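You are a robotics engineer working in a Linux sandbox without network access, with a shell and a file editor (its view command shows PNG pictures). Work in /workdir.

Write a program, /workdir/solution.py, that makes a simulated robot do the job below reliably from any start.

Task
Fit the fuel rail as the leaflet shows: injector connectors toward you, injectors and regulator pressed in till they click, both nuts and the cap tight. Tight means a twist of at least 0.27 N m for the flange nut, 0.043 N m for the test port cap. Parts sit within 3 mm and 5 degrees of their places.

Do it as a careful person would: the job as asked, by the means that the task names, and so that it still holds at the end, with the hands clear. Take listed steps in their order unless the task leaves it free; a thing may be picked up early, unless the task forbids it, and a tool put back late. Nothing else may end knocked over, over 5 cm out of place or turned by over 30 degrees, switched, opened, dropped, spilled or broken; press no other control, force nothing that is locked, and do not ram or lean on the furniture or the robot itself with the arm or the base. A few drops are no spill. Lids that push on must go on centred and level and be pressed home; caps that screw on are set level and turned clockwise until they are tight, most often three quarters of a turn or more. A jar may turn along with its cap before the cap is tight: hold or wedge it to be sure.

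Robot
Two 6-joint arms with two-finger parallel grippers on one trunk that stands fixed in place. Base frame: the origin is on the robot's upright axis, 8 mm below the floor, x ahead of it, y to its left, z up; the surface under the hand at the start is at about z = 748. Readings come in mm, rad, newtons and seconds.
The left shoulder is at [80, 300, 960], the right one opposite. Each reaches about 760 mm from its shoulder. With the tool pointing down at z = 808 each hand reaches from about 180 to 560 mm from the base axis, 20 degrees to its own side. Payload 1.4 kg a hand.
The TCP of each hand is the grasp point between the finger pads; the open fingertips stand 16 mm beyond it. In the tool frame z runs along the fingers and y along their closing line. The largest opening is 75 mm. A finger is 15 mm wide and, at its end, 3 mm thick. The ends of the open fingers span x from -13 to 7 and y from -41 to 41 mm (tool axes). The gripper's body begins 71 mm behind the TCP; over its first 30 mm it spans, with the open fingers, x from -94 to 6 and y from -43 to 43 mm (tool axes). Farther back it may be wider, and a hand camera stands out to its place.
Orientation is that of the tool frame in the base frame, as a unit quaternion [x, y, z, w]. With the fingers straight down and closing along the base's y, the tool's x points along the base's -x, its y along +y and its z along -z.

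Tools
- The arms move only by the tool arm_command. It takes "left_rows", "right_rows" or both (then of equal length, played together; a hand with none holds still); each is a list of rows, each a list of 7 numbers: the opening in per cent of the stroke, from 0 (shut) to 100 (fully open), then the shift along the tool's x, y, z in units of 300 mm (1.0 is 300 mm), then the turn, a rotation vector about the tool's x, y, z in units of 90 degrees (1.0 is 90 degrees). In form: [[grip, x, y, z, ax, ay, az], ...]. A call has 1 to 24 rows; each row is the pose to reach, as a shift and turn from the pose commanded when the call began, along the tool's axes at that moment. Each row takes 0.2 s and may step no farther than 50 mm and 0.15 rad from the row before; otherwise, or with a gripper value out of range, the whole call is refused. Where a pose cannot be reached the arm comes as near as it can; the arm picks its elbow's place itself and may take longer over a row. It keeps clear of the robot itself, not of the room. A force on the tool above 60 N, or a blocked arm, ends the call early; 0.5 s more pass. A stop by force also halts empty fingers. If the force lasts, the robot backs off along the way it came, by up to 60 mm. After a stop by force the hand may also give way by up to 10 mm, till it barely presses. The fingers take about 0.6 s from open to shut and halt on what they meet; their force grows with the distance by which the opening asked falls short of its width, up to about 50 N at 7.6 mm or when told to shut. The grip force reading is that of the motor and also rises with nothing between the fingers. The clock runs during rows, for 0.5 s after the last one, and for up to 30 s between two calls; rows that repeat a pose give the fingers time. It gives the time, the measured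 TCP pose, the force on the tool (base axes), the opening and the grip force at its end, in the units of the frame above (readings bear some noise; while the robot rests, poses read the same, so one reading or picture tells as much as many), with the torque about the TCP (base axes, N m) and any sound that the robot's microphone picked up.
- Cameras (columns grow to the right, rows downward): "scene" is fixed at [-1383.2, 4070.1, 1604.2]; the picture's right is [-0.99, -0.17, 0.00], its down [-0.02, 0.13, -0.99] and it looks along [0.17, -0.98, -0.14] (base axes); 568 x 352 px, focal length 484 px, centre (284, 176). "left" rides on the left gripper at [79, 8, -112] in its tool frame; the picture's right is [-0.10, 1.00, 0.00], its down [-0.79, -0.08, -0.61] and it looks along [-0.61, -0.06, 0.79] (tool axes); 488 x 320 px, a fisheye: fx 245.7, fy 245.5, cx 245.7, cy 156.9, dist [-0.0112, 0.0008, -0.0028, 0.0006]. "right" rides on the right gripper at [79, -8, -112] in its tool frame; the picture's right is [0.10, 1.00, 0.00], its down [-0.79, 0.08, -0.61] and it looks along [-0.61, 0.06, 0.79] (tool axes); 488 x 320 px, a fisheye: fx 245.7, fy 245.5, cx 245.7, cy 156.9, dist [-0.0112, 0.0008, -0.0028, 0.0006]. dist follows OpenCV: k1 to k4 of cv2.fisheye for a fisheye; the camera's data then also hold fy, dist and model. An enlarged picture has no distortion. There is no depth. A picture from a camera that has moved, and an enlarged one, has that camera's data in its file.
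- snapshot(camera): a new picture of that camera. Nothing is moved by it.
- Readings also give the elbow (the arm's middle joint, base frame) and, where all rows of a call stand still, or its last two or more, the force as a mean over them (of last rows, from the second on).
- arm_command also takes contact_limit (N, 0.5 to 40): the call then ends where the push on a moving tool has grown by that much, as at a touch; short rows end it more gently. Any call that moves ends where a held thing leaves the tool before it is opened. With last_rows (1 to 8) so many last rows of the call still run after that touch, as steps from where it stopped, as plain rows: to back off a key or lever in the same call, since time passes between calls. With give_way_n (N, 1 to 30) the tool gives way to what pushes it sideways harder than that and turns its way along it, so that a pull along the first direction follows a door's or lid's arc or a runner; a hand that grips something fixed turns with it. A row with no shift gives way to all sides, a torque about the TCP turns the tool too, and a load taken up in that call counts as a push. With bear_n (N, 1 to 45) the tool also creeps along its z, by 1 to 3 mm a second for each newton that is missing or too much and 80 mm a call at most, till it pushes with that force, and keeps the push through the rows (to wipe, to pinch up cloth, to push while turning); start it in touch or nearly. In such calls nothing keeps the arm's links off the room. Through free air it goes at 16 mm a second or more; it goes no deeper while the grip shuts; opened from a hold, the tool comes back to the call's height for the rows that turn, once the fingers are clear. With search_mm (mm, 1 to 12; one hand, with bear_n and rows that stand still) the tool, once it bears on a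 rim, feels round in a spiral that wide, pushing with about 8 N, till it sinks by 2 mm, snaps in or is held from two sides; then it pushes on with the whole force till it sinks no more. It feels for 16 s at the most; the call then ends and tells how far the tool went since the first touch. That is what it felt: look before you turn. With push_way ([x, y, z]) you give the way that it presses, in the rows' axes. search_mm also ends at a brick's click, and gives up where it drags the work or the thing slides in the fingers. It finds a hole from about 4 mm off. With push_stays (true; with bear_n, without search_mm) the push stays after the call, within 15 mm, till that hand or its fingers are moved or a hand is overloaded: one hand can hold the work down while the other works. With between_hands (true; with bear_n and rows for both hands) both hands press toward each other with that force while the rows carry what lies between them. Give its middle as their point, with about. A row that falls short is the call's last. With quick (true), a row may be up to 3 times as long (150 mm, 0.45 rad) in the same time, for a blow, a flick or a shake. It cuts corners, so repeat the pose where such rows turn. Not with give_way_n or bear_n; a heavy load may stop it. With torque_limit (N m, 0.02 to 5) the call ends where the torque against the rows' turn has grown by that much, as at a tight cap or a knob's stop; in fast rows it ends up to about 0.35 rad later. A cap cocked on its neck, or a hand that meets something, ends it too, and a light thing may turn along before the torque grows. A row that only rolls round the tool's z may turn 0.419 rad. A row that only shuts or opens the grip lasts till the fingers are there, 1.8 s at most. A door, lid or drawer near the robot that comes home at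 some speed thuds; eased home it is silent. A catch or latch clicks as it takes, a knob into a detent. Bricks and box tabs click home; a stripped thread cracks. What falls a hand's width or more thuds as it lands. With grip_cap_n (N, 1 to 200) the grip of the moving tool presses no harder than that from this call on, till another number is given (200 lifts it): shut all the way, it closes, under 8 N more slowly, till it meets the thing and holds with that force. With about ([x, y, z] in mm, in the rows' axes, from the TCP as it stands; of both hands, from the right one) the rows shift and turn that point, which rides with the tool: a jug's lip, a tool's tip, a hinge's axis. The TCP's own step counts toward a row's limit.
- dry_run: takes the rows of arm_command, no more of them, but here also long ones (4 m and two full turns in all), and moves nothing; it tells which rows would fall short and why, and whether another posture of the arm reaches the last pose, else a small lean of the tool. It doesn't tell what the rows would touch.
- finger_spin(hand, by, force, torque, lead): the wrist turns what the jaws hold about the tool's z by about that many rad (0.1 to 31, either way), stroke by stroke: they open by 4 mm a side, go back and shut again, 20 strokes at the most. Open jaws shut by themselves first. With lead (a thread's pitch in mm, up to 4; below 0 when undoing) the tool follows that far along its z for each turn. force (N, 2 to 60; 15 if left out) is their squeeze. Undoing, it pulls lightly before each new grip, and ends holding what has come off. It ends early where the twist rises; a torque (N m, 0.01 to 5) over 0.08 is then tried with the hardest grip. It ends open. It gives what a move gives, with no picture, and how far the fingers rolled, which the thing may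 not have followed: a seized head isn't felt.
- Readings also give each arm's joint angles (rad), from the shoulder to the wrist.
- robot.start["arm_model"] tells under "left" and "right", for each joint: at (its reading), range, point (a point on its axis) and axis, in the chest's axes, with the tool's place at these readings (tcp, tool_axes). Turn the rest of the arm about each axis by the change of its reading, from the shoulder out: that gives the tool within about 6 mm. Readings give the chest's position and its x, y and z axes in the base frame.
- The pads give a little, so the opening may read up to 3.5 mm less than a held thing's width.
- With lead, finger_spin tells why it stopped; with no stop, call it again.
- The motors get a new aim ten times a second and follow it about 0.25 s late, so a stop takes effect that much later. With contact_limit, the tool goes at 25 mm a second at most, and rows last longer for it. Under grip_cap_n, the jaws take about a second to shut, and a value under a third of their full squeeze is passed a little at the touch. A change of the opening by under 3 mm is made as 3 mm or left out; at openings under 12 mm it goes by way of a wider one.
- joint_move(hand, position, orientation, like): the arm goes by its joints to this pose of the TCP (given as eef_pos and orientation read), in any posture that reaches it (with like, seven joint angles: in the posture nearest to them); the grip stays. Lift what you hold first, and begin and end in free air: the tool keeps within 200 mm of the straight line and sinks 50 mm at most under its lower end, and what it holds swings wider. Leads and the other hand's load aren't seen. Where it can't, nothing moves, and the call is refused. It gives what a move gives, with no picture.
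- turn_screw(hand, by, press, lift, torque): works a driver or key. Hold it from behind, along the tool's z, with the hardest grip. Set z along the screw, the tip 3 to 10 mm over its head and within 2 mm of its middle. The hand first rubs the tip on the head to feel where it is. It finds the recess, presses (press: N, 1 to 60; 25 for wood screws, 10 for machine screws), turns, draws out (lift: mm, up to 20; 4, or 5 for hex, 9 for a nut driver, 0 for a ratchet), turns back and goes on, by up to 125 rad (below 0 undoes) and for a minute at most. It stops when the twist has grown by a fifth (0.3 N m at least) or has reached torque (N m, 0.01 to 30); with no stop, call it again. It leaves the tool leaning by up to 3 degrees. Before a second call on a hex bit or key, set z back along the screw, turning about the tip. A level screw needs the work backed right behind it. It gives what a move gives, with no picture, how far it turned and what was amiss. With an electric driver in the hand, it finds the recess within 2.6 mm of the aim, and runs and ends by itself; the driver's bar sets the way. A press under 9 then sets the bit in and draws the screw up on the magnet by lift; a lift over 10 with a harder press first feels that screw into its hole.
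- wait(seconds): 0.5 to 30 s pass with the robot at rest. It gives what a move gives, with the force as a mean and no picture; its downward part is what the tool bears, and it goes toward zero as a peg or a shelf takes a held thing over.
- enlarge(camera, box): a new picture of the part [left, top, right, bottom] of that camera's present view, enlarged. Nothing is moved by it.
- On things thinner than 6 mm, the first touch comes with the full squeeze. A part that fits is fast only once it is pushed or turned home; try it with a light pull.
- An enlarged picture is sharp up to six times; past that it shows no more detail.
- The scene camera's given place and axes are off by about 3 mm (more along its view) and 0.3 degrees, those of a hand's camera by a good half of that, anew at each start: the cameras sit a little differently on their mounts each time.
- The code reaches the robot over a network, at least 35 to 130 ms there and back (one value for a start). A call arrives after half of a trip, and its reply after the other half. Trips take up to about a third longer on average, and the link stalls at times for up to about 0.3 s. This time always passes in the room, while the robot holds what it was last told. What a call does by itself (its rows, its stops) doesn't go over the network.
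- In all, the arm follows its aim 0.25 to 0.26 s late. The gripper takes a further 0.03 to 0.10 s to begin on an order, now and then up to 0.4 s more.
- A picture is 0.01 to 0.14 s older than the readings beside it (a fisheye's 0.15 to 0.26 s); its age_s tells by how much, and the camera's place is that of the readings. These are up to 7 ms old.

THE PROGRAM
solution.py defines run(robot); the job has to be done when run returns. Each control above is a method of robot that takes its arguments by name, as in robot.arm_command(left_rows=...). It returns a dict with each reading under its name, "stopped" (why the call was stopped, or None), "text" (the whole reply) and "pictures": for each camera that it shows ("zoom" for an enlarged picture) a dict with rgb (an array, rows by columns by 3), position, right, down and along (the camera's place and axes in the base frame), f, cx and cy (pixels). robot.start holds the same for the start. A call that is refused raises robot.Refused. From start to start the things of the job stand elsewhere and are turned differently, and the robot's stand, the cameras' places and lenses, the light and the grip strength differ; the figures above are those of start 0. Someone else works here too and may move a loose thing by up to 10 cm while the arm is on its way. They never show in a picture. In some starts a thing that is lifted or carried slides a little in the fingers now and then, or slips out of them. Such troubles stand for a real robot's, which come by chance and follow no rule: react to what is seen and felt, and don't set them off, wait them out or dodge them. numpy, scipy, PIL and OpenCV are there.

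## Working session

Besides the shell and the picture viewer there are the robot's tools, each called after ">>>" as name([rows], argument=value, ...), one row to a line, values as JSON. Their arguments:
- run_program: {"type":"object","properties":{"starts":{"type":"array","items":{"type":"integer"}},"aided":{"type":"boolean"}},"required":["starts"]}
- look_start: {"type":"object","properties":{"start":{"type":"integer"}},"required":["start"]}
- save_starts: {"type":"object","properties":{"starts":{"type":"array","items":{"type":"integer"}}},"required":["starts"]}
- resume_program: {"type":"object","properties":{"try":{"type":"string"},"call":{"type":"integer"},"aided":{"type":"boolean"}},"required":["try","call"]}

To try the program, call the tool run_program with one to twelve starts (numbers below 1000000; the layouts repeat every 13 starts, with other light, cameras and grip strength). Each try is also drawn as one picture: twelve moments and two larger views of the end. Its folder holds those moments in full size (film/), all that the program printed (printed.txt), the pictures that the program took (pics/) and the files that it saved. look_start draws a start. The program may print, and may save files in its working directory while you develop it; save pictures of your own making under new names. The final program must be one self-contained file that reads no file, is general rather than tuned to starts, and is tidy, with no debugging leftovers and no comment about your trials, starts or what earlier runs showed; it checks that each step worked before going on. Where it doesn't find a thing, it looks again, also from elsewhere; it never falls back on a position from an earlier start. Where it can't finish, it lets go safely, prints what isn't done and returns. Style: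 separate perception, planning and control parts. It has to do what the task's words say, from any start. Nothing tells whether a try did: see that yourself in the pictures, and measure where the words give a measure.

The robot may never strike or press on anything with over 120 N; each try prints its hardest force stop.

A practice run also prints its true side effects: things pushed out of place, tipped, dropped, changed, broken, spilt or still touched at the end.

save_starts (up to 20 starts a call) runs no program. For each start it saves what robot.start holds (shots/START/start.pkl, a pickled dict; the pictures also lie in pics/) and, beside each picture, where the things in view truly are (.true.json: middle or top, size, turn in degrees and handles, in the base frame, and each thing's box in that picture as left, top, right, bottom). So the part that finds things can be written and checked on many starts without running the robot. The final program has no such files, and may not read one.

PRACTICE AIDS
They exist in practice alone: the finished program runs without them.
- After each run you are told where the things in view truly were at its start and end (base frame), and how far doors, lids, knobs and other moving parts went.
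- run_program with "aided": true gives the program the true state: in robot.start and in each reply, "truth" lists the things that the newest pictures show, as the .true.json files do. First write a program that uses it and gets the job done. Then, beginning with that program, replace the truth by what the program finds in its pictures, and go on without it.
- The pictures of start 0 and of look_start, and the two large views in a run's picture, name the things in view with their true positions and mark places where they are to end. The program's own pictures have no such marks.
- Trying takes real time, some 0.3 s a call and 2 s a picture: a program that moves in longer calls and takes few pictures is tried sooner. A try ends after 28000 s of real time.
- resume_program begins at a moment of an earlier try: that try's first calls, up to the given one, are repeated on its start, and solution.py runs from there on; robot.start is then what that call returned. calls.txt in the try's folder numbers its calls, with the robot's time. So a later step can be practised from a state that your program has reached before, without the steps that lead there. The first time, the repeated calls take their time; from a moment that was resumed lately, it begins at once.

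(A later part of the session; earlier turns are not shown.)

```bash
cd /workdir && cat src/h_grasping.py
```

```text
# Points of the pad, in the tool frame, that may be laid on a part's axis.
FRONT_CORNER, PAD_TIP, BACK_CORNER = (3.3, 0, 12.5), (1, 0, 12.5), (-2.8, 0, 12.3)
PAD_MIDDLE, PAD_DEEP = (0, 0, 10), (-2, 0, 5)
BACK_OFF, HOVER, LIFT = 40.0, 14.0, 24.0
STICK_TILT = 25 * DEG    # of the hand to the driver, for reaching over the manifold
SIDE_GAPS = (9.0, 6.0, 3.5)
BY_BEVELS = 0.95    # the cost of holding the rail by two of its edges
ROUND = ('seal', 'spacer', 'nut', 'cap', 'regulator')
THREADED, SMALL, LONG = ('nut', 'cap'), ('seal', 'spacer', 'nut', 'cap'), ('rail', 'driver')


def pinches(kind, face=0):
    """Rows of place, axes (y along the closing line), width, pad points, greatest tilt and cost.

    The rail is held from a face of its bar, counted in quarter turns from the top.
    """
    level, edge = np.eye(3), (FRONT_CORNER, PAD_TIP, BACK_CORNER)
    return {
        'seal': [(9.0 * Z, level, 23.8, None, 50, 0)],
        'nut': [(7.8 * Z, level, 14.0, None, 50, 0)],
        'cap': [(12 * Z, level, 14.4, None, 90, 0)],
        'spacer': [(18 * Z, level, 19.0, None, 90, 0)],
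        'regulator': [(35.8 * Z, level, 34.2, None, 100, 0), (27.5 * Z, level, 39.6, (PAD_MIDDLE, PAD_DEEP), 150, 0.3),
                      (5.5 * Z, level, 12.8, edge, 180, 0.8)],
        'injector': [(z * Z, level, 22.4, (FRONT_CORNER, PAD_MIDDLE, BACK_CORNER), 165, cost)
                     for z, cost in ((25, 0.15), (31, 0.05), (40, 0), (51, 0.1))]
        + [((-8.65, 0, 47.8), rot(2, np.pi / 2), 39.7, (PAD_MIDDLE, PAD_DEEP), 100, 0.1),
           (72 * Z, level, 15.6, (PAD_TIP,), 90, 2.5), (11 * Z, level, 12.8, edge, 180, 0.6),
           ((-21, 0, 47.8), rot(0, np.pi / 2), 13.8, edge, 180, 0.5), ((-21, 0, 47.8), level, 19.2, edge, 180, 0.3)],
        'rail': [((0, y, BAR_MIDDLE), rot(1, face * np.pi / 2) @ rot(2, np.pi / 2), 19.3 if face % 2 else 21.5,
                  (PAD_MIDDLE if face or 30 < abs(y) < 60 else PAD_DEEP,), 70, abs(y) / 70)
                 for y in (-62, -45, -28, -15, 0, 15, 28, 45, 62)]
        + [((0, y, BAR_MIDDLE), rot(1, lean * DEG) @ rot(2, np.pi / 2), 24.3, (PAD_MIDDLE,), 70, BY_BEVELS)
           for y in (-20, 0, 20) for lean in (-45, 45) if not face],
        'driver': [(115 * Z, rot(2, flat * np.pi / 3), 26.8, (PAD_MIDDLE,), 50, 0) for flat in range(3)],
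    }[kind]


def tilted_grip(place, axes, pad, tilt, turns):
    """Tool poses that lay a pad point on a place, tilted about the closing line and turned about z."""
    pad = (1 + 3.3 * np.clip(np.sin(tilt), -1, 0.7), 0, 12.5) if pad is None else pad
    return pose(place, axes @ rot(2, turns) @ rot(1, np.pi - tilt)) @ pose(-np.array(pad))


class Grips:
    """The ways to hold a part: poses of the tool in its frame, [way, turn about a round part's axis]."""

    TURNS = np.arange(0, 360, 15) * DEG

    def __init__(self, tools, widths, costs):
        self.tools, self.widths, self.costs = np.array(tools), np.array(widths), np.array(costs)

    @staticmethod
    @lru_cache(maxsize=None)
    def of(kind, scale, face=0):
        part, rows = make(kind, np.eye(4), scale), []
        for place, axes, width, pads, most, cost in pinches(kind, face):
            turns = Grips.TURNS if length(place[:2]) == 0 and kind not in LONG else np.array([0, np.pi])
            fingers = hand_balls(width * scale + np.array([3, 12, 21])).reshape(-1, 4)
            for tilt in np.arange(-most, most + 1, 15 if most > 100 else 10 if most > 50 else 5) * DEG:
                for pad in pads or [None]:
                    tools = tilted_grip(scale * np.array(place), axes, pad, tilt, turns)
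                    balls = placed(tools, fingers)
                    gaps = (part.distance(balls[..., :3].reshape(-1, 3)).reshape(len(tools), -1) - fingers[:, 3]).min(axis=1)
                    fault = cost + 0.15 * (pad in (FRONT_CORNER, BACK_CORNER)) + (kind == 'driver') * abs(tilt - STICK_TILT)
                    ways = [tools][:int(gaps.min() > 1.3)] if kind in ROUND else tools[gaps > 1.3, None]
                    rows += [(way, width * scale, fault) for way in ways]
        return Grips(*zip(*rows))

    def with_held(self, tool, width, firm):
        """These ways and, as the last one, that in which the part is being held."""
        way = pose(axes=rot(2, Grips.TURNS[:self.tools.shape[1]])) @ tool
        return Grips([*self.tools, way], [*self.widths, width], [*self.costs, 0 if firm else 1])


def padded_hand(opening):
    """The bulk of the hand, with more to spare the farther from the fingertips."""
    balls = hand_balls(opening)
    balls[..., 3] += 0.045 * (16 - balls[..., 2])
    return balls


def reach_cost(margin):
    return np.where(margin < JOINT_MARGIN, np.inf, 4 * np.maximum(0.2 - margin, 0))


def opened(tools, gap):
    """The poses for fingers that stand off by gap: drawn back so that the lower one keeps its height."""
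    back = gap * np.minimum(np.abs(tools[..., 2, 1]) / np.maximum(-tools[..., 2, 2], 0.1), 1.2)
    return tools @ pose(-np.multiply.outer(back, Z))


def rate_stances(world, model, tools, widths, things, lift):
    """The cost of each tool pose, with its way in along the fingers and its way up, and its best opening."""
    def room_at(stops, rows, opening):
        room = np.full(len(rows), 6.0)
        for stop in stops:
            free = room > 0
            balls = arm_balls(model, model.solve(stop[rows[free]])[0], padded_hand(opening[free]))
            room[free] = np.minimum(room[free], world.clearance(balls, things, 6))
        return room

    backed, lifted = tools @ pose(-BACK_OFF * Z), shifted(tools, lift * Z)
    base = reach_cost(model.solve(np.stack([tools, backed, lifted]))[1].min(axis=0)) + world.wariness(tools)
    rows = np.flatnonzero(np.isfinite(base) & (place_of(backed)[:, 0] > 200))
    shut = room_at([tools, shifted(tools, lift / 2 * Z), lifted], rows, widths[rows])
    rows, shut = rows[shut > 0.3], shut[shut > 0.3]
    costs, openings = np.full(len(tools), np.inf), np.zeros(len(tools))
    for gap, squeeze in zip(SIDE_GAPS, (0, 0.15, 0.5)):
        stops = [opened(tools, gap), tools @ pose(-BACK_OFF / 2 * Z), backed]
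        room = np.minimum(shut, room_at(stops, rows, widths[rows] + 2 * gap))
        cost = base[rows] + squeeze + np.where(room > 0.3, 0.3 * np.maximum(3 - room, 0), np.inf)
        better = cost < costs[rows]
        costs[rows[better]], openings[rows[better]] = cost[better], widths[rows[better]] + 2 * gap
        again = room < np.minimum(shut, 3)
        rows, shut = rows[again], shut[again]
    return costs, openings


def evolve(merit, low, high, rounds=6):
    """The best row of parameters between the bounds that a random search finds, with its merit."""
    random, span = np.random.default_rng(0), np.subtract(high, low)
    rows = random.uniform(low, high, (12000, len(span)))
    for size in 0.06 * 0.7 ** np.arange(rounds):
        best = rows[np.argsort(-merit(rows))[:20]]
        rows = np.clip(np.vstack([best, random.normal(np.repeat(best, 25, axis=0), size * span)]), low, high)
    merits = merit(rows)
    return rows[merits.argmax()], merits.max()


class Snatch:
    """The best use of one pinch on a part in a narrow place; the fingers may come in askew and turn the part."""

    def __init__(self, world, model, part, pinch):
        self.world, self.model, self.part = world, model, part
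        self.place, self.axes, width, _, most, self.cost = pinch
        self.width = width * part.scale
        row, self.merit = evolve(self._merits, (-3, -np.pi, -most * DEG, -2.8, 10, -0.6, 3),
                                 (3, np.pi, most * DEG, 3.3, 15, 0.6, 12))
        (self.take_grip,), (self.held_grip,) = self._grips(row[None])
        self.opening = self.width + 2 * row[-1]

    def _grips(self, rows):
        along, turn, tilt, pad_x, pad_z, skew, _ = rows.T
        turn = turn if length(self.place[:2]) == 0 else np.pi * (turn > 0)
        frames = pose(self.part.scale * (self.place + np.outer(along, Z)), self.axes @ rot(2, turn))
        hands = pose(axes=rot(1, np.pi - tilt)) @ pose(-np.outer(pad_x, X) - np.outer(pad_z, Z))
        return frames @ pose(axes=rot(0, skew)) @ hands, frames @ hands

    def _own_gap(self, tools, openings):
        balls = placed(tools, hand_balls(openings)[..., :-len(BODY_BALLS), :])
        return (self.part.distance(balls[..., :3].reshape(-1, 3), 20).reshape(balls.shape[:2]) - balls[..., 3]).min(axis=1)

    def _merits(self, rows):
        takes, holds = (self.part.frame @ grips for grips in self._grips(rows))
        stops = np.stack([opened(takes, rows[:, -1]), takes @ pose(-BACK_OFF / 2 * Z), takes, shifted(takes, LIFT * Z),
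                          takes @ pose(-BACK_OFF * Z)])
        q, margins = self.model.solve(stops)
        merits = margins.min(axis=0) - 1000
        fair = np.flatnonzero((margins.min(axis=0) > 0.8 * JOINT_MARGIN) & (axis_of(takes)[:, 2] < 0))[:900]
        if len(fair):
            *_, pad_z, skew, gap = rows[fair].T
            openings = self.width + 2 * np.outer((1, 1, 0, 0), gap)
            balls = arm_balls(self.model, q[:4, fair], padded_hand(openings))
            room = self.world.clearance(balls, self.world.without(self.part), 3).min(axis=0)
            astride = self._own_gap(stops[0, fair], openings[0])
            lack = np.minimum([room, astride - 2, self._own_gap(holds[fair], self.width + 3) - 1], 0).sum(axis=0)
            merits[fair] = (0.6 * room + 0.3 * np.minimum(astride, 4) - 4 * skew ** 2 - 0.2 * np.maximum(pad_z - 12.5, 0)
                            - self.cost + 8 * lack - self.world.wariness(takes[fair]))
        return merits


def press_stance(world, model, start, spot, opening, things):
    """The cost, the tool pose and the point of the tool for pressing down on a spot with the fingertips."""
    tilts = np.arange(-30, 61, 10) * DEG
    tips = np.repeat([(1 + 5 * np.sign(tilt), 0, 16) for tilt in tilts], 24, axis=0)
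    tools = np.concatenate([tilted_grip(spot, np.eye(3), tip, tilt, np.arange(24) * np.pi / 12)
                            for tilt, tip in zip(tilts, tips[::24])])
    q, margins = model.solve(np.stack([tools, shifted(tools, 10 * Z), tools @ pose(-BACK_OFF * Z)]))
    room = world.clearance(arm_balls(model, q, padded_hand(opening)), things, 8).min(axis=0)
    costs = (reach_cost(margins.min(axis=0)) + np.where(room > 1, 0.1 * (8 - room), np.inf)
             + 0.5 * model.kinematics.sag(q[0]) + travel_length(start, q[0]) / 2000 + world.wariness(tools))
    return costs.min(), tools[costs.argmin()], tips[costs.argmin()]


class Crank:
    """A hand's swing about an upright thread: the tool's first pose from the part's foot, and the clockwise span."""

    ANGLES = np.arange(48) * 7.5 * DEG

    def __init__(self, world, model, part, seat, held=None):
        """Begins with the held grip, if one is given; else with the grip that allows the widest swing."""
        self.width = pinches(part.kind)[0][2] * part.scale
        self.opening = self.width + 13
        grips = Grips.of(part.kind, round(part.scale, 3)).tools[:, :1] if held is None else held[None, None]
        tools = pose(axes=rot(2, -self.ANGLES)) @ grips
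        stops = [shifted(tools, part.place), shifted(tools, part.place) @ pose(-BACK_OFF / 2 * Z)]
        stops += [shifted(tools, place_of(seat.frame))] * (held is None)
        q, margins = model.solve(np.stack(stops))
        room = world.clearance(arm_balls(model, q, padded_hand(self.opening)), world.without(part), 4).min(axis=0)
        ease = np.minimum((margins.min(axis=0) - JOINT_MARGIN) / 0.15, room / 4)
        ease = np.minimum.accumulate([np.roll(ease, -steps, axis=1) for steps in range(17)], axis=0)
        spans = self.ANGLES[(ease[1:] > 0).sum(axis=0)]
        merits = spans + 0.3 * np.clip(ease[[0, 8]], 0, 1).mean(axis=0) - 0.5 * axis_of(tools)[..., 2]
        best = np.unravel_index(merits.argmax() if held is None else 0, merits.shape)
        self.grip, self.span, self.merit = tools[best], spans[best], merits[best]

    def tools(self, foot, angles=0.0, lead=0.0):
        """The tool's poses at these angles, going down by lead for each turn."""
        return pose(foot - np.multiply.outer(angles * lead / (2 * np.pi), Z), rot(2, -angles)) @ self.grip


def lying_injector(side):
    """The pose of an injector that lies on one side with its middle over the origin."""
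    return pose((-40, 0, 11.2), rot(1, np.pi / 2) @ rot(2, side * 93 * DEG))


def flat_spots(world, part, radius):
    """Free, level places between and on the things."""
    others, spots = world.without(part), level_grid((260, -600), (620, 600), 12, 0)
    spots = world.ground(spots[world.over_table(spots, 25)])
    rims = world.ground((spots[:, None] + ring_points(radius, [0], 8)).reshape(-1, 3)).reshape(len(spots), 8, 3)
    spots = spots[(np.abs(rims[..., 2] - spots[:, 2:]).max(axis=1) < 1.5) & (world.manifold.distance(spots) > 3)]
    room = np.min([thing.distance(spots + 30 * Z, 100) for thing in others if 'block' not in thing.kind], axis=0)
    for block in world.of_kind('seal block', 'parts block'):
        bumps = [thing.place for thing in load_of(block)]
        holes = block.point(INJECTOR_HOLES if block.kind == 'seal block' else [REGULATOR_HOLE])
        room = np.minimum(room, length(spots[:, None] - np.vstack([bumps, holes] if radius < 30 else bumps)).min(axis=1) + 8)
    spots, room = spots[room > radius + 18], room[room > radius + 18]
    return spots[summits(spots, np.minimum(room, radius + 50) / 150 + 3 - length(spots[:, :2] - (360, 0)) / 300, 85, 12)]


class Berth:
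    """A pose at which a part may be set down, at a fee; it goes by depth into or onto its host."""

    def __init__(self, frame, fee=0.0, host=None, depth=0.0):
        self.frame, self.fee, self.host, self.depth = frame, fee, host, depth

    @property
    def mouth(self):
        return place_of(self.frame) + self.depth * Z

    def holds(self, part):
        """Whether the part is in this berth, however far it is turned or pushed home."""
        offset = part.place - place_of(self.frame)
        return self.depth > 0 and length(offset[:2]) < 5 and -5 < offset[2] < self.depth and axis_of(part.frame)[2] > 0.94


def stations(world, part, seat):
    """Berths at which a part may be put down to be taken up anew."""
    scale, yaws = world.scale, pose(axes=rot(2, np.arange(12) * np.pi / 6))

    def lying(rests, fee):
        return [Berth(pose(spot) @ yaw @ pose(scale * place_of(rest), axes_of(rest)), fee)
                for spot in flat_spots(world, part, 34) for rest in rests for yaw in yaws]

    def empty(place):
        return all(length((thing.place - place)[:2]) > 25 for thing in world.of_kind(part.kind) if thing is not part)

    if part.kind == 'injector':
        holes = [(block, block.point(hole - NOZZLE * Z), 0.9) for block in world.of_kind('seal block')
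                 for hole in INJECTOR_HOLES]
        holes += [(world.manifold, place, 0.4 if length(place - place_of(seat.frame)) > 5 else -0.4)
                  for place in world.manifold.point(SEATS['injector'])]
< truncated lines 265-316 >
        return costs

    def _add(self, berths):
        self.berths += berths
        for side, costs in self.costs.items():
            self.costs[side] = np.vstack([costs] + [self._guess(side, berth.frame).min(axis=1) for berth in berths])

    def _rate(self, side, place):
        frame, model = self.berths[place].frame, self.models[side]
        costs = self._guess(side, frame)
        openings = np.zeros(costs.shape)
        ways, turns = np.nonzero(np.isfinite(costs))
        tools = frame @ self.grips.tools[ways, turns]
        exact, openings[ways, turns] = rate_stances(self.world, model, tools, self.grips.widths[ways],
                                                    self.world.without(self.part), self.berths[place].depth + HOVER)
        q, margins = model.solve(tools)
        pressed = place == 1 and self.part.kind in ('injector', 'regulator')
        costs[ways, turns] += exact - reach_cost(margins) + 0.2 * pressed * model.kinematics.sag(q)
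        if self.part.kind == 'nut' and place == 0:
            costs[:, np.arange(len(Grips.TURNS)) % 4 > 0] = np.inf
        if self.part.kind in THREADED and place == 1:
            stroke = np.cumprod([np.roll(costs, turns, axis=1) < 1.5 for turns in range(1, 9)], axis=0)
            costs += np.tensordot([0.6, 0.4, 0.3, 0.2, 0.05, 0.05, 0.05, 0.05], 1 - stroke, 1)
        best = costs.argmin(axis=1)
        self.costs[side][place] = costs.min(axis=1)
        self.rated[side, place] = best, openings[np.arange(len(best)), best]

    def _chain(self):
        """The cheapest chain by the present costs, as rows of side, way, place and next place."""
        fees = np.array([berth.fee for berth in self.berths])
        to_go = np.full(len(fees), np.inf)
        to_go[1:1 + len(self.goals)] = 0
        steps = {}
        for _ in range(5):
            for side, costs in self.costs.items():
                onward = costs + (to_go + fees)[:, None]
                onward[0] = np.inf
                goals = onward.argmin(axis=0)
                total = 1 + costs + onward.min(axis=0) + self.grips.costs
                ways, least = total.argmin(axis=1), total.min(axis=1)
                for place in np.flatnonzero(least < to_go):
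                    to_go[place], steps[place] = least[place], (side, ways[place], place, goals[ways[place]])
        chain = [steps[0]] if 0 in steps else []
        while chain and chain[-1][3] in steps:
            chain.append(steps[chain[-1][3]])
        return to_go[0], chain

    def _search(self):
        while True:
            cost, chain = self._chain()
            unrated = [(side, place) for side, _, *places in chain for place in places if (side, place) not in self.rated]
            if not unrated:
                return cost, chain
            self._rate(*min(unrated, key=lambda pair: pair[1]))

    def _stance(self, side, way, place):
        turns, openings = self.rated[side, place]
        return self.grips.tools[way, turns[way]], openings[way]

    def take(self, side):
        """The cost for an arm of only taking the part up, and the hop that does so."""
        self._rate(side, 0)
        costs = self.costs[side][0] + self.grips.costs
        way = costs.argmin()
        return costs[way], Hop(side, self.grips.widths[way], True, self._stance(side, way, 0), (None, None), self.berths[0])

    def putting_costs(self, side):
        """For each way of holding the part, the cost for an arm of setting it down at the best of the goals."""
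        for place in range(1, len(self.berths)):
            self._rate(side, place)
        return (self.costs[side][1:].T + [goal.fee for goal in self.goals]).min(axis=1) + self.grips.costs

    def taking_cost(self):
        return min(self.take(side)[0] for side in self.models)

    def plan(self, good_enough=2.2):
        """The cost and the hops; none if there is no chain."""
        cost, chain = self._search()
        if cost > good_enough and len(self.goals) == 1 and self.part.kind != 'driver':
            self._add(stations(self.world, self.part, self.berths[1]))
            cost, chain = self._search()
        return cost, [Hop(side, self.grips.widths[way], self.grips.costs[way] < 1, self._stance(side, way, place),
                          self._stance(side, way, goal), self.berths[goal])
                      for side, way, place, goal in chain]


def plan_hops(world, models, part, goals, held=None):
    """The cost and the hops of the best chain.

    Where no common grip will do, it begins with a snatch, or is only a snatch that has no grip for setting down.
    """
    cost, hops = Relay(world, models, part, goals, held).plan()
    if held or part.kind in LONG or hops and hops[0].firm:
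        return cost, hops
    snatches = [(side, Snatch(world, model, part, pinch)) for side, model in models.items() for pinch in pinches(part.kind)
                if length(part.middle - model.kinematics.base) < 800]
    least = 0 if hops else -2.5
    for side, snatch in sorted(snatches, key=lambda option: -option[1].merit)[:4]:
        dbg('  snatch', side, '%.1f w%.0f' % (snatch.merit, snatch.width / part.scale), length(difference(snatch.take_grip, snatch.held_grip)[3:]) // DEG)  #dev
        if snatch.merit > least:
            take, firm = (snatch.take_grip, snatch.opening), snatch.cost < 1
            onward_cost, onward = Relay(world, models, part, goals, (side, snatch.held_grip, snatch.width, firm)).plan()
            if onward:
                onward[0].take_grip, onward[0].take_opening = take
                return onward_cost, onward
            hops = hops or [Hop(side, snatch.width, firm, take, (None, None), Berth(part.frame), snatch.held_grip)]
    return cost, hops


def plan_lift(world, models, rail):
    """The hop that only takes the rail up, by whichever face; None if no hand can."""
    options = [(cost + 0.6 * abs(face), hop) for face in (-1, 0, 1, 2)
               for cost, hop in map(Relay(world, models, rail, [], face=face).take, models) if np.isfinite(cost)]
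    return min(options, key=lambda option: option[0])[1] if options else None


class Handover:
    """A pose in free air at which the other hand can take the held rail from the top, so as to bring it to its seat."""

    def __init__(self, world, giver, taker, rail, frame, seat):
        """giver and taker are the arms' models; frame is the rail's pose in the giver's tool frame."""
        self.world, self.models, self.rail, self.held = world, (giver, taker), rail, rail.at(frame)
        relay = Relay(world, {'taker': taker}, rail, [seat, *stations(world, rail, seat)])
        self.grips, self.costs = relay.grips, self._tolerant(relay.grips, relay.putting_costs('taker'))
        row, self.merit = evolve(self._merits, (0, 260, -130, 150, -1.9, 0, -2.1),
                                 (len(self.costs) - 0.01, 560, 130, 420, 1.9, 2, 2.1), 9)
        self.tool, way = self._tools(row[None])[0], int(row[0])
        self.grip, self.width = self.grips.tools[way, 0], self.grips.widths[way]

    def _tolerant(self, grips, costs):
        """The costs, given that a grip turns out a little otherwise, and may then catch a cup or slip off the bevels."""
        tools = grips.tools[:, 0]
        misses = np.array([difference(tools, tool) for tool in tools])
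        alike = (length(misses[..., :3]) < 5) & (length(misses[..., 3:]) < 11 * DEG)
        over_cup = np.abs(np.abs(place_of(tools)[:, 1]) / self.rail.scale - PITCH / 2) < 9
        return alike @ np.minimum(costs, 7) / alike.sum(axis=1) + 0.5 * over_cup + 3 * (grips.costs >= BY_BEVELS)

    def _tools(self, rows):
        return pose(rows[:, 1:4] + self.world.table * Z, pointing(*rows.T[4:]))

    def _merits(self, rows):
        gives, ways = self._tools(rows), rows[:, 0].astype(int)
        solved = [model.solve(np.stack([tools, tools @ pose(-BACK_OFF * Z), shifted(tools, LIFT * Z)]))
                  for model, tools in zip(self.models, (gives, gives @ self.held.frame @ self.grips.tools[ways, 0]))]
        margins = np.min([margin for _, margin in solved], axis=(0, 1))
        merits, fair = margins - 1000, np.flatnonzero(margins > JOINT_MARGIN)[:600]
        if len(fair):
            a, b = (arm_balls(model, q[:2, fair], padded_hand(40)) for model, (q, _) in zip(self.models, solved))
            apart = np.array([(cdist(one[:, :3], two[:, :3]) - one[:, 3:] - two[:, 3]).min() for one, two in zip(a[0], b[0])])
            balls = np.concatenate([*a, *b, placed(gives[fair], self.held.balls())], axis=1)
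            gaps = np.minimum([apart, self.world.clearance(balls, self.world.without(self.rail), 45)], 45) - 15
            merits[fair] = (6 + gaps.sum(axis=0) / 40 + np.minimum(gaps, 0).sum(axis=0) - 2 * reach_cost(margins[fair])
                            - self.costs[ways[fair]] - rows[fair, 3] / 400)
        return merits


def pointing(azimuth, tilt, roll):
    """The axes of a tool that is tilted from straight down toward an azimuth."""
    return rot(2, azimuth) @ rot(1, np.pi - tilt) @ rot(2, roll)


def unloading_stance(world, model, part, frame, opening):
    """A tool pose that has a part, held at that frame, as low as can be over a free spot; None if there is none."""
    spots, held = flat_spots(world, part, 34), part.at(frame)
    balls = np.vstack([padded_hand(opening), held.balls()])

    def stances(rows):
        tools = pose(axes=pointing(*rows.T[1:])) @ pose(-held.middle)
        heights = 2 - (placed(tools, balls) @ [0, 0, 1, -1]).min(axis=-1)
        return shifted(tools, spots[rows[:, 0].astype(int)] + np.outer(heights, Z)), heights

    def merits(rows):
        tools, heights = stances(rows)
        q, margins = model.solve(np.stack([tools, shifted(tools, HOVER * Z), tools @ pose(-BACK_OFF * Z)]))
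        fair = margins.min(axis=0) > JOINT_MARGIN
        fair[fair] = world.clearance(arm_balls(model, q[:, fair], balls), world.without(part), 3).min(axis=0) > 1
        return 1000 * fair - heights

    row, merit = evolve(merits, (0, -2, 0, -2), (len(spots) - 0.01, 2, 1.4, 2)) if len(spots) else (None, 0)
    return stances(row[None])[0][0] if merit > 0 else None


def ways_out(world, models, part, drift):
    """Straight shifts, with their merits, after which a hand can take a part, however it has turned on the way.

    The part isn't one of the world's things; drift is the way that it has come, and shouldn't go back.
    """
    def ease(shift):
        turns = pose(part.middle + shift, rot(2, np.arange(4) * np.pi / 2 - heading(axis_of(part.frame))))
        return np.mean([Relay(world, models, part.at(frame), []).taking_cost() < 2
                        for frame in turns @ shifted(part.frame, -part.middle)])

    middle, shifts = world.ground(part.middle[None])[0] + 3 * Z, np.arange(0, 401, 10)[:, None, None] * ring_points(1, [0], 72)
    gaps = np.min([thing.distance(middle + shifts.reshape(-1, 3)) for thing in world.solids()], axis=0).reshape(-1, 72)
    free = (np.minimum.accumulate(gaps) > np.clip(gaps[0] - 3, 1, 16)) & (gaps > 26)
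    off_edge = world.over_table(middle + shifts, 15) | ((middle + shifts)[..., 0] > 350)
    shifts = shifts[free & off_edge & (length(shifts) > 15)]
    shifts = shifts[summits(shifts, 500 - length(shifts), 24, 90)]
    eases = np.array([ease(shift) for shift in shifts])
    merits = (eases > 0) * (10 + 6 * eases - length(shifts) / 80 - 4 * (shifts @ drift < 0))
    return [(shifts[index], merits[index]) for index in summits(shifts, merits, 70, 5)]


class Shove:
    """The best straight push by the nose of the held driver that takes a part some way along a shift."""

    def __init__(self, world, model, frame, part, shift):
        """frame is the driver's pose in the tool frame; the world holds neither the driver nor the part."""
        self.world, self.model, self.part, self.shift = world, model, part, shift
        centre = np.average(part.balls()[:, :3], axis=0, weights=part.balls()[:, 3] ** 3)
        self.floor, self.travel = world.ground(centre[None])[0], np.clip(length(shift) + 12, 30, 65)
        heights = np.arange(DRIVER_NOSE / 2, 110, 8)
        radii = np.interp(heights, (12, 24, 52, 60), (DRIVER_NOSE, 12, 11, 21))
        self.stick = placed(frame, world.scale * (np.outer(heights, [0, 0, 1, 0]) + np.outer(radii, [0, 0, 0, 1])))
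        row, self.merit = evolve(self._merits, (-1.7, 0, -2.1, -0.7, -12, 20, 3.5), (1.7, 1.4, 2.1, 0.7, 12, 65, 11), 9)
        self.stops = self._tools(row[None])[:, 0] @ frame
        self.outcome = self.travel * unit(place_of(self.stops[3] - self.stops[1]))

    def _tools(self, rows):
        """Tool poses above the start, at the start, halfway, at the end and above it."""
        swerve, aside, back, height = rows.T[3:, :, None]
        way = rot(2, swerve[:, 0]) @ unit(self.shift)
        start = self.floor + aside * np.cross(Z, way) - back * way + (height + self.stick[0, 3]) * Z
        run = (self.travel + 7) * way
        noses = np.stack([start + 36 * Z, start, start + run / 2, start + run, start + run - 8 * way + 36 * Z])
        return shifted(pose(axes=pointing(*rows.T[:3])) @ pose(-self.stick[0, :3]), noses)

    def _merits(self, rows):
        tools = self._tools(rows)
        q, margins = self.model.solve(tools)
        merits = margins.min(axis=0) - 1000
        fair = np.flatnonzero(margins.min(axis=0) > JOINT_MARGIN)[:900]
        if len(fair):
            swerve, aside, back, height = rows[fair].T[3:]
            balls = arm_balls(self.model, q[:, fair], np.vstack([padded_hand(27) + [0, 0, 0, 4], self.stick]))
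            room = self.world.clearance(balls, self.world.without(), 4).min(axis=0)
            gap = self.world.clearance(placed(tools[:2, fair], self.stick) + [0, 0, 9, 0], [
                self.part.at(shifted(self.part.frame, 9 * Z))], 7).min(axis=0)
            merits[fair] = (room + 0.5 * gap + 8 * np.minimum([room - 1, gap - 3], 0).sum(axis=0) - 3 * swerve ** 2
                            - 0.2 * np.abs(aside) - 0.04 * back - 0.25 * height - reach_cost(margins[:, fair].min(axis=0)))
        return merits


def plan_shove(world, models, side, driver, frame, part, drift):
    """The first push of the best way out that the driver, held at that frame, can follow to its end; or None."""
    world, options = copy(world), []
    world.things = world.without(part, driver)[1:]
    for shift, merit in ways_out(world, models, part, drift):
        rest = min(length(shift), 35) * unit(shift)
        first, last = (Shove(world, models[side], frame, part.at(shifted(part.frame, shift - way)), way) for way in (shift, rest))
        dbg('  way', shift, '%.1f %.1f %.1f' % (merit, first.merit, last.merit))  #dev
        if first.merit > -3:
            options.append((merit + min(first.merit - 3, 0) + np.clip(last.merit - 4.5, -8, 0), first))
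        if first.merit > 2 and last.merit > 4:
            break
    return max(options, key=lambda option: option[0])[1] if options else None
```

```bash
cd /workdir && cat src/l_job.py; ls runs 2>/dev/null | tail -15; ls
```

```text
DEPTHS = {'seal': BOSS_TOP - SEAL_FLOOR, 'injector': NOZZLE, 'spacer': STUD_TOP - POST_TOP,
          'rail': STUD_TOP - RAIL_SEAT - TAB_LOW, 'nut': STUD_TOP - RAIL_SEAT - TAB_TOP,
          'cap': PORT_TOP - PORT_FOOT, 'regulator': SPIGOT}
PUSHES = (14, 20, 27, 35, 41, 47)
SHIFT_LIMIT, TURN_LIMIT = 3.0, 5 * DEG
MOST_ATTEMPTS, MOST_SHOVES = 14, 12
TROUBLES = (Setback, ValueError)    # a fit to pictures that show too little ends in a ValueError


class Job(Fastener):
    """The steps of the leaflet."""

    def __init__(self, robot):
        super().__init__(robot)
        self.fitted, self.presses = [], Counter()

    def seats(self, kind):
        """The seats of that kind, the one farthest from the arms first."""
        manifold = self.world.manifold
        host = self.world.of_kind('rail')[0] if kind in ('cap', 'regulator') else manifold
        seats = [Berth(pose(place, axes_of(manifold.frame)), 0.0, host, DEPTHS[kind] * manifold.scale)
                 for place in manifold.point(SEATS[kind])]
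        return sorted(seats, key=lambda seat: -min(length(seat.mouth - arm.kinematics.base) for arm in self.arms.values()))

    def free_seats(self, kind):
        return [seat for seat in self.seats(kind) if not any(part.kind == kind and seat.holds(part) for part in self.fitted)]

    def in_seat(self, part):
        return any(length((part.place - place)[:2]) < 12 and part.place[2] > place[2] - 6
                   for place in self.world.manifold.point(SEATS[part.kind]))

    def taking_cost(self, part, world):
        return Relay(world, self.calibration.models, part, []).taking_cost()

    def fit_seal(self, part, seat):
        forces = PUSHES[1:4]
        if not seat.holds(part) or axis_of(part.frame)[2] < np.cos(16 * DEG):
            arm, hop = self.deliver(part, Berth(shifted(seat.frame, 2 * Z), 0.0, seat.host, seat.depth - 2))
            self.wiggle(arm)
            self.let_go(arm, hop.put_opening)
            self.review(arm, part, seat.host, spread(1, 4))
            dbg('  released', part.place - place_of(seat.frame), axis_of(part.frame)[:2] / DEG, truly(arm.robot, 'seal', part.middle))  #dev
            if length((part.place - seat.mouth)[:2]) > 3 or axis_of(part.frame)[2] < np.cos(16 * DEG):
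                return arm
            forces = [22]
        top = np.r_[(part.place + seat.mouth)[:2] / 2, place_of(seat.frame)[2] + SEAL_HEIGHT * part.scale]
        return self.tamp(part, top, 15 * part.scale, forces, np.clip(-25 * axis_of(part.frame) * [1, 1, 0], -3, 3))

    def click_in(self, part, seat):
        """If a part doesn't click, it is let go to be taken anew where it stands or, every other time, drawn out."""
        arm, hop = self.deliver(part, seat)
        self.lower(arm, seat, 0)
        if hop.firm:
            self.bear_down(arm, np.array(PAD_MIDDLE), PUSHES, rock=True)
            self.presses[part] += 1
            if not arm.load.snapped and self.presses[part] % 2 == 0:
                raise Setback(f'the {part.kind} has not clicked')
        self.let_go(arm, hop.put_opening)
        return arm

    def fit_spacer(self, part, seat):
        arm, hop = self.deliver(part, seat)
        self.lower(arm, seat, 2)
        self.let_go(arm, hop.put_opening)
        return arm

    def hand_over(self, giver, seat):
        """Passes the rail to the other hand, in free air."""
        taker, rail = self.other(giver), giver.load.part
        meeting, home = Handover(self.world, giver.model, taker.model, rail, giver.load.frame, seat), self.world.home(rail)
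        dbg(' handover', giver.side, '%.1f' % meeting.merit, place_of(meeting.tool), axis_of(meeting.tool), place_of(meeting.grip))  #dev
        if meeting.merit < 0:
            raise NoGrip('the rail cannot be passed from hand to hand')
        self.go_to(giver, meeting.tool)
        take = (meeting.grip, meeting.width + 20)
        try:
            rail.frame = giver.held.frame
            if not self.grasp(rail, Hop(taker.side, meeting.width, True, take, (None, None), None)):
                raise Setback('the other hand cannot get at the rail')
            self.let_go(giver, giver.load.width + 20)
        except Setback:
            self.free_hand(giver if taker.load else taker)
            raise
        finally:
            rail.frame = home
        self.park(giver)
        self.inspect_load(taker)

    def pick_up(self, rail):
        """Lifts the rail by whichever face a hand can get at, and returns that arm."""
        hop = plan_lift(self.world, self.calibration.models, rail)
        if not (arm := hop and self.grasp(rail, hop)):
            raise NoGrip('no hand can take the rail as it lies')
        arm.glide(shifted(arm.tool, LIFT * Z), pace=5)
        self.inspect_load(arm)
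        return arm

    def fit_rail(self, part, seat):
        """A rail that has fallen over, or sits badly in the hand, is first passed to the other hand."""
        if seat.holds(part):
            high_end = np.sign(axis_of(part.frame, 1)[2]) * PITCH
            return self.tamp(part, part.point((0, high_end, BAR_TOP)), 0, PUSHES[2:5])
        try:
            arm, hop = self.deliver(part, seat)
        except NoGrip:
            self.hand_over(self.holder() or self.pick_up(part), seat)
            arm, hop = self.deliver(part, seat)
        self.lower(arm, seat, 0)
        self.bear_down(arm, np.array(PAD_MIDDLE), PUSHES[:3])
        self.let_go(arm, hop.put_opening)
        return arm

    def misfit(self, arm, part, seat):
        """How far the arm sees a part off its seat, as shares of the limits on shift and turn."""
        part.frame = seat.frame
        self.review(arm, part, seat.host, spread(1, {'rail': (0.4, 1, 0.2), 'nut': (1, 1, 30)}.get(part.kind, 4)))
        miss = difference(part.frame, seat.frame)
        turn = angle_between(axis_of(part.frame), Z) if part.kind in ROUND else length(miss[3:])
        shift = length(miss[:3]) + (part.kind == 'rail') * PITCH * abs(axis_of(part.frame, 1)[2])
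        dbg('RESULT', '%.1f mm %.1f deg' % (shift, turn / DEG), truly(arm.robot, part.kind, part.at(seat.frame).middle, self.world))  #dev
        return np.array([shift / SHIFT_LIMIT, turn / TURN_LIMIT])

    def judge(self, part, seat, strictness, arm=None):
        """Counts a part as fitted if the arm sees it within that share of the limits; in doubt, it looks from elsewhere."""
        allowed, shares = np.array([1, max(strictness, 0.75 * (part in self.clicked))]), []
        with suppress(Setback):
            shares += [self.misfit(arm, part, seat)] if arm else []
        if not shares or part in self.clicked and (shares[0] > allowed).any():
            arm = self.view_part(part, [arm.camera] if arm else [])
            self.register_host(arm, seat)
            shares.append(self.misfit(arm, part, seat))
        if (np.mean(shares, axis=0) < allowed).all() and (part in self.clicked or part.kind not in CLICKING):
            part.frame = seat.frame
            self.fitted.append(part)

    def fit(self, part, seat, strictness):
        step = {'seal': self.fit_seal, 'injector': self.click_in, 'spacer': self.fit_spacer, 'rail': self.fit_rail,
                'nut': self.screw_on, 'cap': self.screw_on, 'regulator': self.click_in}[part.kind]
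        self.judge(part, seat, strictness, step(part, seat))

    def free_hand(self, arm):
        """Opens a hand that holds nothing any more and takes it clear."""
        if arm.load:
            part = arm.load.part
            fall = self.world.ground(arm.held.middle[None])[0] - arm.held.middle + part.size.min() / 2 * Z
            part.frame, arm.load = shifted(arm.held.frame, fall * (fall[2] < -part.size.max() / 2)), None
        elif self.router(arm, arm.width).gaps(arm.q) > 10:
            return
        arm.relax()
        arm.play([arm.intended] * 3, min(arm.width + 12, FULL_OPENING), free=False)
        self.retreat(arm)

    def recover(self, part, setback):
        """Lifts a part that is still held; else frees the hands, looks for the part and gets it within reach."""
        arm, lost = self.holder(), isinstance(setback, LostGrip)
        self.slips[part] += lost
        self.setbacks[part] += 1
        if arm and arm.width > 0.77 * arm.load.width and not (lost and part.kind == 'seal'):
            with suppress(Setback):
                arm.glide(shifted(arm.tool, 22 * Z), free=False)
            arm.load.setbacks, arm.load.snapped = arm.load.setbacks + 1, False
            if part.kind in LONG or arm.load.setbacks < 3 and not isinstance(setback, NoGrip):
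                return
            self.put_aside(arm)
        for arm in self.arms.values():
            self.free_hand(arm)
        self.relocate(part)
        stuck = isinstance(setback, NoGrip) or self.setbacks[part] > 2
        if stuck and part.kind not in LONG and not self.in_seat(part) and self.taking_cost(part, self.world) > 2.5:
            self.rake(part)

    def attempt(self, part, step, *arguments):
        """Tells whether a step with a part ran without a setback."""
        self.stance = None
        try:
            step(part, *arguments)
            return True
        except TROUBLES as setback:
            dbg('SETBACK', setback, '' if isinstance(setback, Setback) else 'CRASH ' + traceback.format_exc()[-900:])  #dev
            if self.stance is not None and not isinstance(setback, NoGrip):
                self.world.mishaps.append((self.stance, 0.8 if isinstance(setback, Bump) else 0.25))
            with suppress(*TROUBLES):
                self.recover(part, setback)
            return False

    def bring(self, part, *berths):
        self.leave(*self.deliver(part, *berths))

    def rake(self, part):
        """Pushes a part that is hard to take out into the open with the nut driver, and puts that back."""
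        world, start = self.world, part.middle
        for stand, driver in zip(world.of_kind('stand'), world.of_kind('driver')):
            berth = Berth(load_of(stand)[0].frame, 0.0, stand, DRIVER_DEPTH * stand.scale)
            outcomes = Counter()
            while (outcomes[True] < MOST_SHOVES and outcomes[False] < 4 and {part, driver} <= set(world.things)
                   and self.taking_cost(part, world) > 1.3 + 0.1 * outcomes[True]):
                outcomes[self.attempt(driver, self.shove, berth, part, start)] += 1
            for _ in range(MOST_ATTEMPTS):
                astray = self.holder() or driver in world.things and not berth.holds(driver)
                if astray and not self.attempt(driver, self.bring, berth):
                    with suppress(*TROUBLES):
                        self.follow_host(berth)

    def loose(self, *kinds):
        """The part of these kinds that a hand still holds, or else those that aren't fitted."""
        arm = self.holder()
        if arm and arm.load.part.kind in kinds:
            return [arm.load.part]
        if arm:
            self.put_aside(arm)
        return [part for part in self.world.of_kind(*kinds) if part not in self.fitted]

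    def fit_all(self, kind):
        """Fills the seats of one kind, first with parts that are in or at them; False if many attempts in a row fail."""
        def rank(part, seat):
            aloof = part.distance(seat.mouth[None], 30)[0] > 25
            return not seat.holds(part), aloof, failures[part] // 2, seats.index(seat), -part.place[0]

        failures = Counter()
        while self.free_seats(kind) and sum(failures.values()) < MOST_ATTEMPTS:
            if not self.loose(kind):
                self.world.things += filter(None, [self.seek(kind)])
            seats, parts = self.free_seats(kind), self.loose(kind)
            if not parts:
                return False
            part, seat = min(((part, seat) for part in parts for seat in seats), key=lambda pair: rank(*pair))
            strictness = 0.55 if failures[part] < 3 else 1.0
            if not self.attempt(part, self.fit, seat, strictness) and part in self.clicked and not self.holder():
                self.attempt(part, self.judge, seat, strictness)
            failures = Counter() if part in self.fitted else failures + Counter([part])
        return not self.free_seats(kind)

    def hemmed_in(self, part):
        """Whether a part will be hard to take by the time that its turn has come."""
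        world = self.world.with_fitted(('injector',) if part.kind == 'injector' else ('injector', 'rail'))
        return self.taking_cost(part, world) > 2

    def fetch(self, part):
        """Brings a part out into the open, and rather not next to the rail, which may have to be turned round."""
        world = self.world
        berths = [berth for berth in stations(world, part, self.seats(part.kind)[0]) if berth.host is not world.manifold]
        for berth in berths:
            berth.fee += 0.7 * any(rail.distance(berth.mouth[None], 130)[0] < 120 for rail in world.of_kind('rail'))
        self.bring(part, *berths)

    def lay_out(self):
        """Fetches the parts that lie too close to the manifold while there is still room to do so."""
        tries = Counter()
        for _ in range(12):
            parts = [part for part in self.loose(*CLICKING) if self.holder() or tries[part] < 5
                     and self.world.manifold.distance(part.middle[None], 90)[0] < 89 and self.hemmed_in(part)]
            if not parts:
                break
            part = min(parts, key=lambda part: (tries[part], -abs(self.world.manifold.local(part.middle)[1])))
            dbg('FETCH', part.kind, self.world.manifold.local(part.middle))  #dev
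            self.attempt(part, self.fetch)
            tries[part] += 1

    def look_round(self):
        for arm in self.arms.values():
            arm.travel([self.parking(arm)])
        for arm in self.arms.values():
            self.calibrate(arm)
        self.survey()

    def put_back(self, arm):
        self.bring(arm.load.part, Berth(arm.load.part.frame))

    def put_straight_down(self, arm):
        balls = arm.held.balls()
        gap = (balls[:, 2] - balls[:, 3] - self.world.ground(balls[:, :3])[:, 2]).min()
        with suppress(Setback):
            arm.glide(shifted(arm.tool, -max(gap, 0) * Z), pace=4, free=False)
        self.let_go(arm, arm.width + 12)

    def wind_up(self):
        """Lays down what a hand still holds, in the best way that works, and takes both hands clear."""
        for way in (self.put_back, self.put_aside, self.put_straight_down):
            if arm := self.holder():
                with suppress(*TROUBLES):
                    way(arm)
        for arm in self.arms.values():
            with suppress(*TROUBLES):
                self.park(arm)

    def undone(self):
        counts = {kind: len(seats) - sum(part.kind == kind for part in self.fitted) for kind, seats in SEATS.items()}
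        return [f'{count} {kind}' for kind, count in counts.items() if count]


def run(robot):
    job = Job(robot)
    try:
        job.look_round()
        job.lay_out()
        all(job.fit_all(kind) for kind in SEATS)
    except TROUBLES as setback:
        print('Stopped:', setback)
    job.wind_up()
    print('Not fitted: ' + ', '.join(job.undone()) if job.undone() else 'The fuel rail is fitted.')
073_start155
073_start156
073_start157
073_start159
073_start161
074_start162
074_start163
074_start164
074_start165
074_start166
074_start167
074_start168
074_start169
074_start170
074_start171
dev
pics
runs
shots
solution.py
src
start0
```

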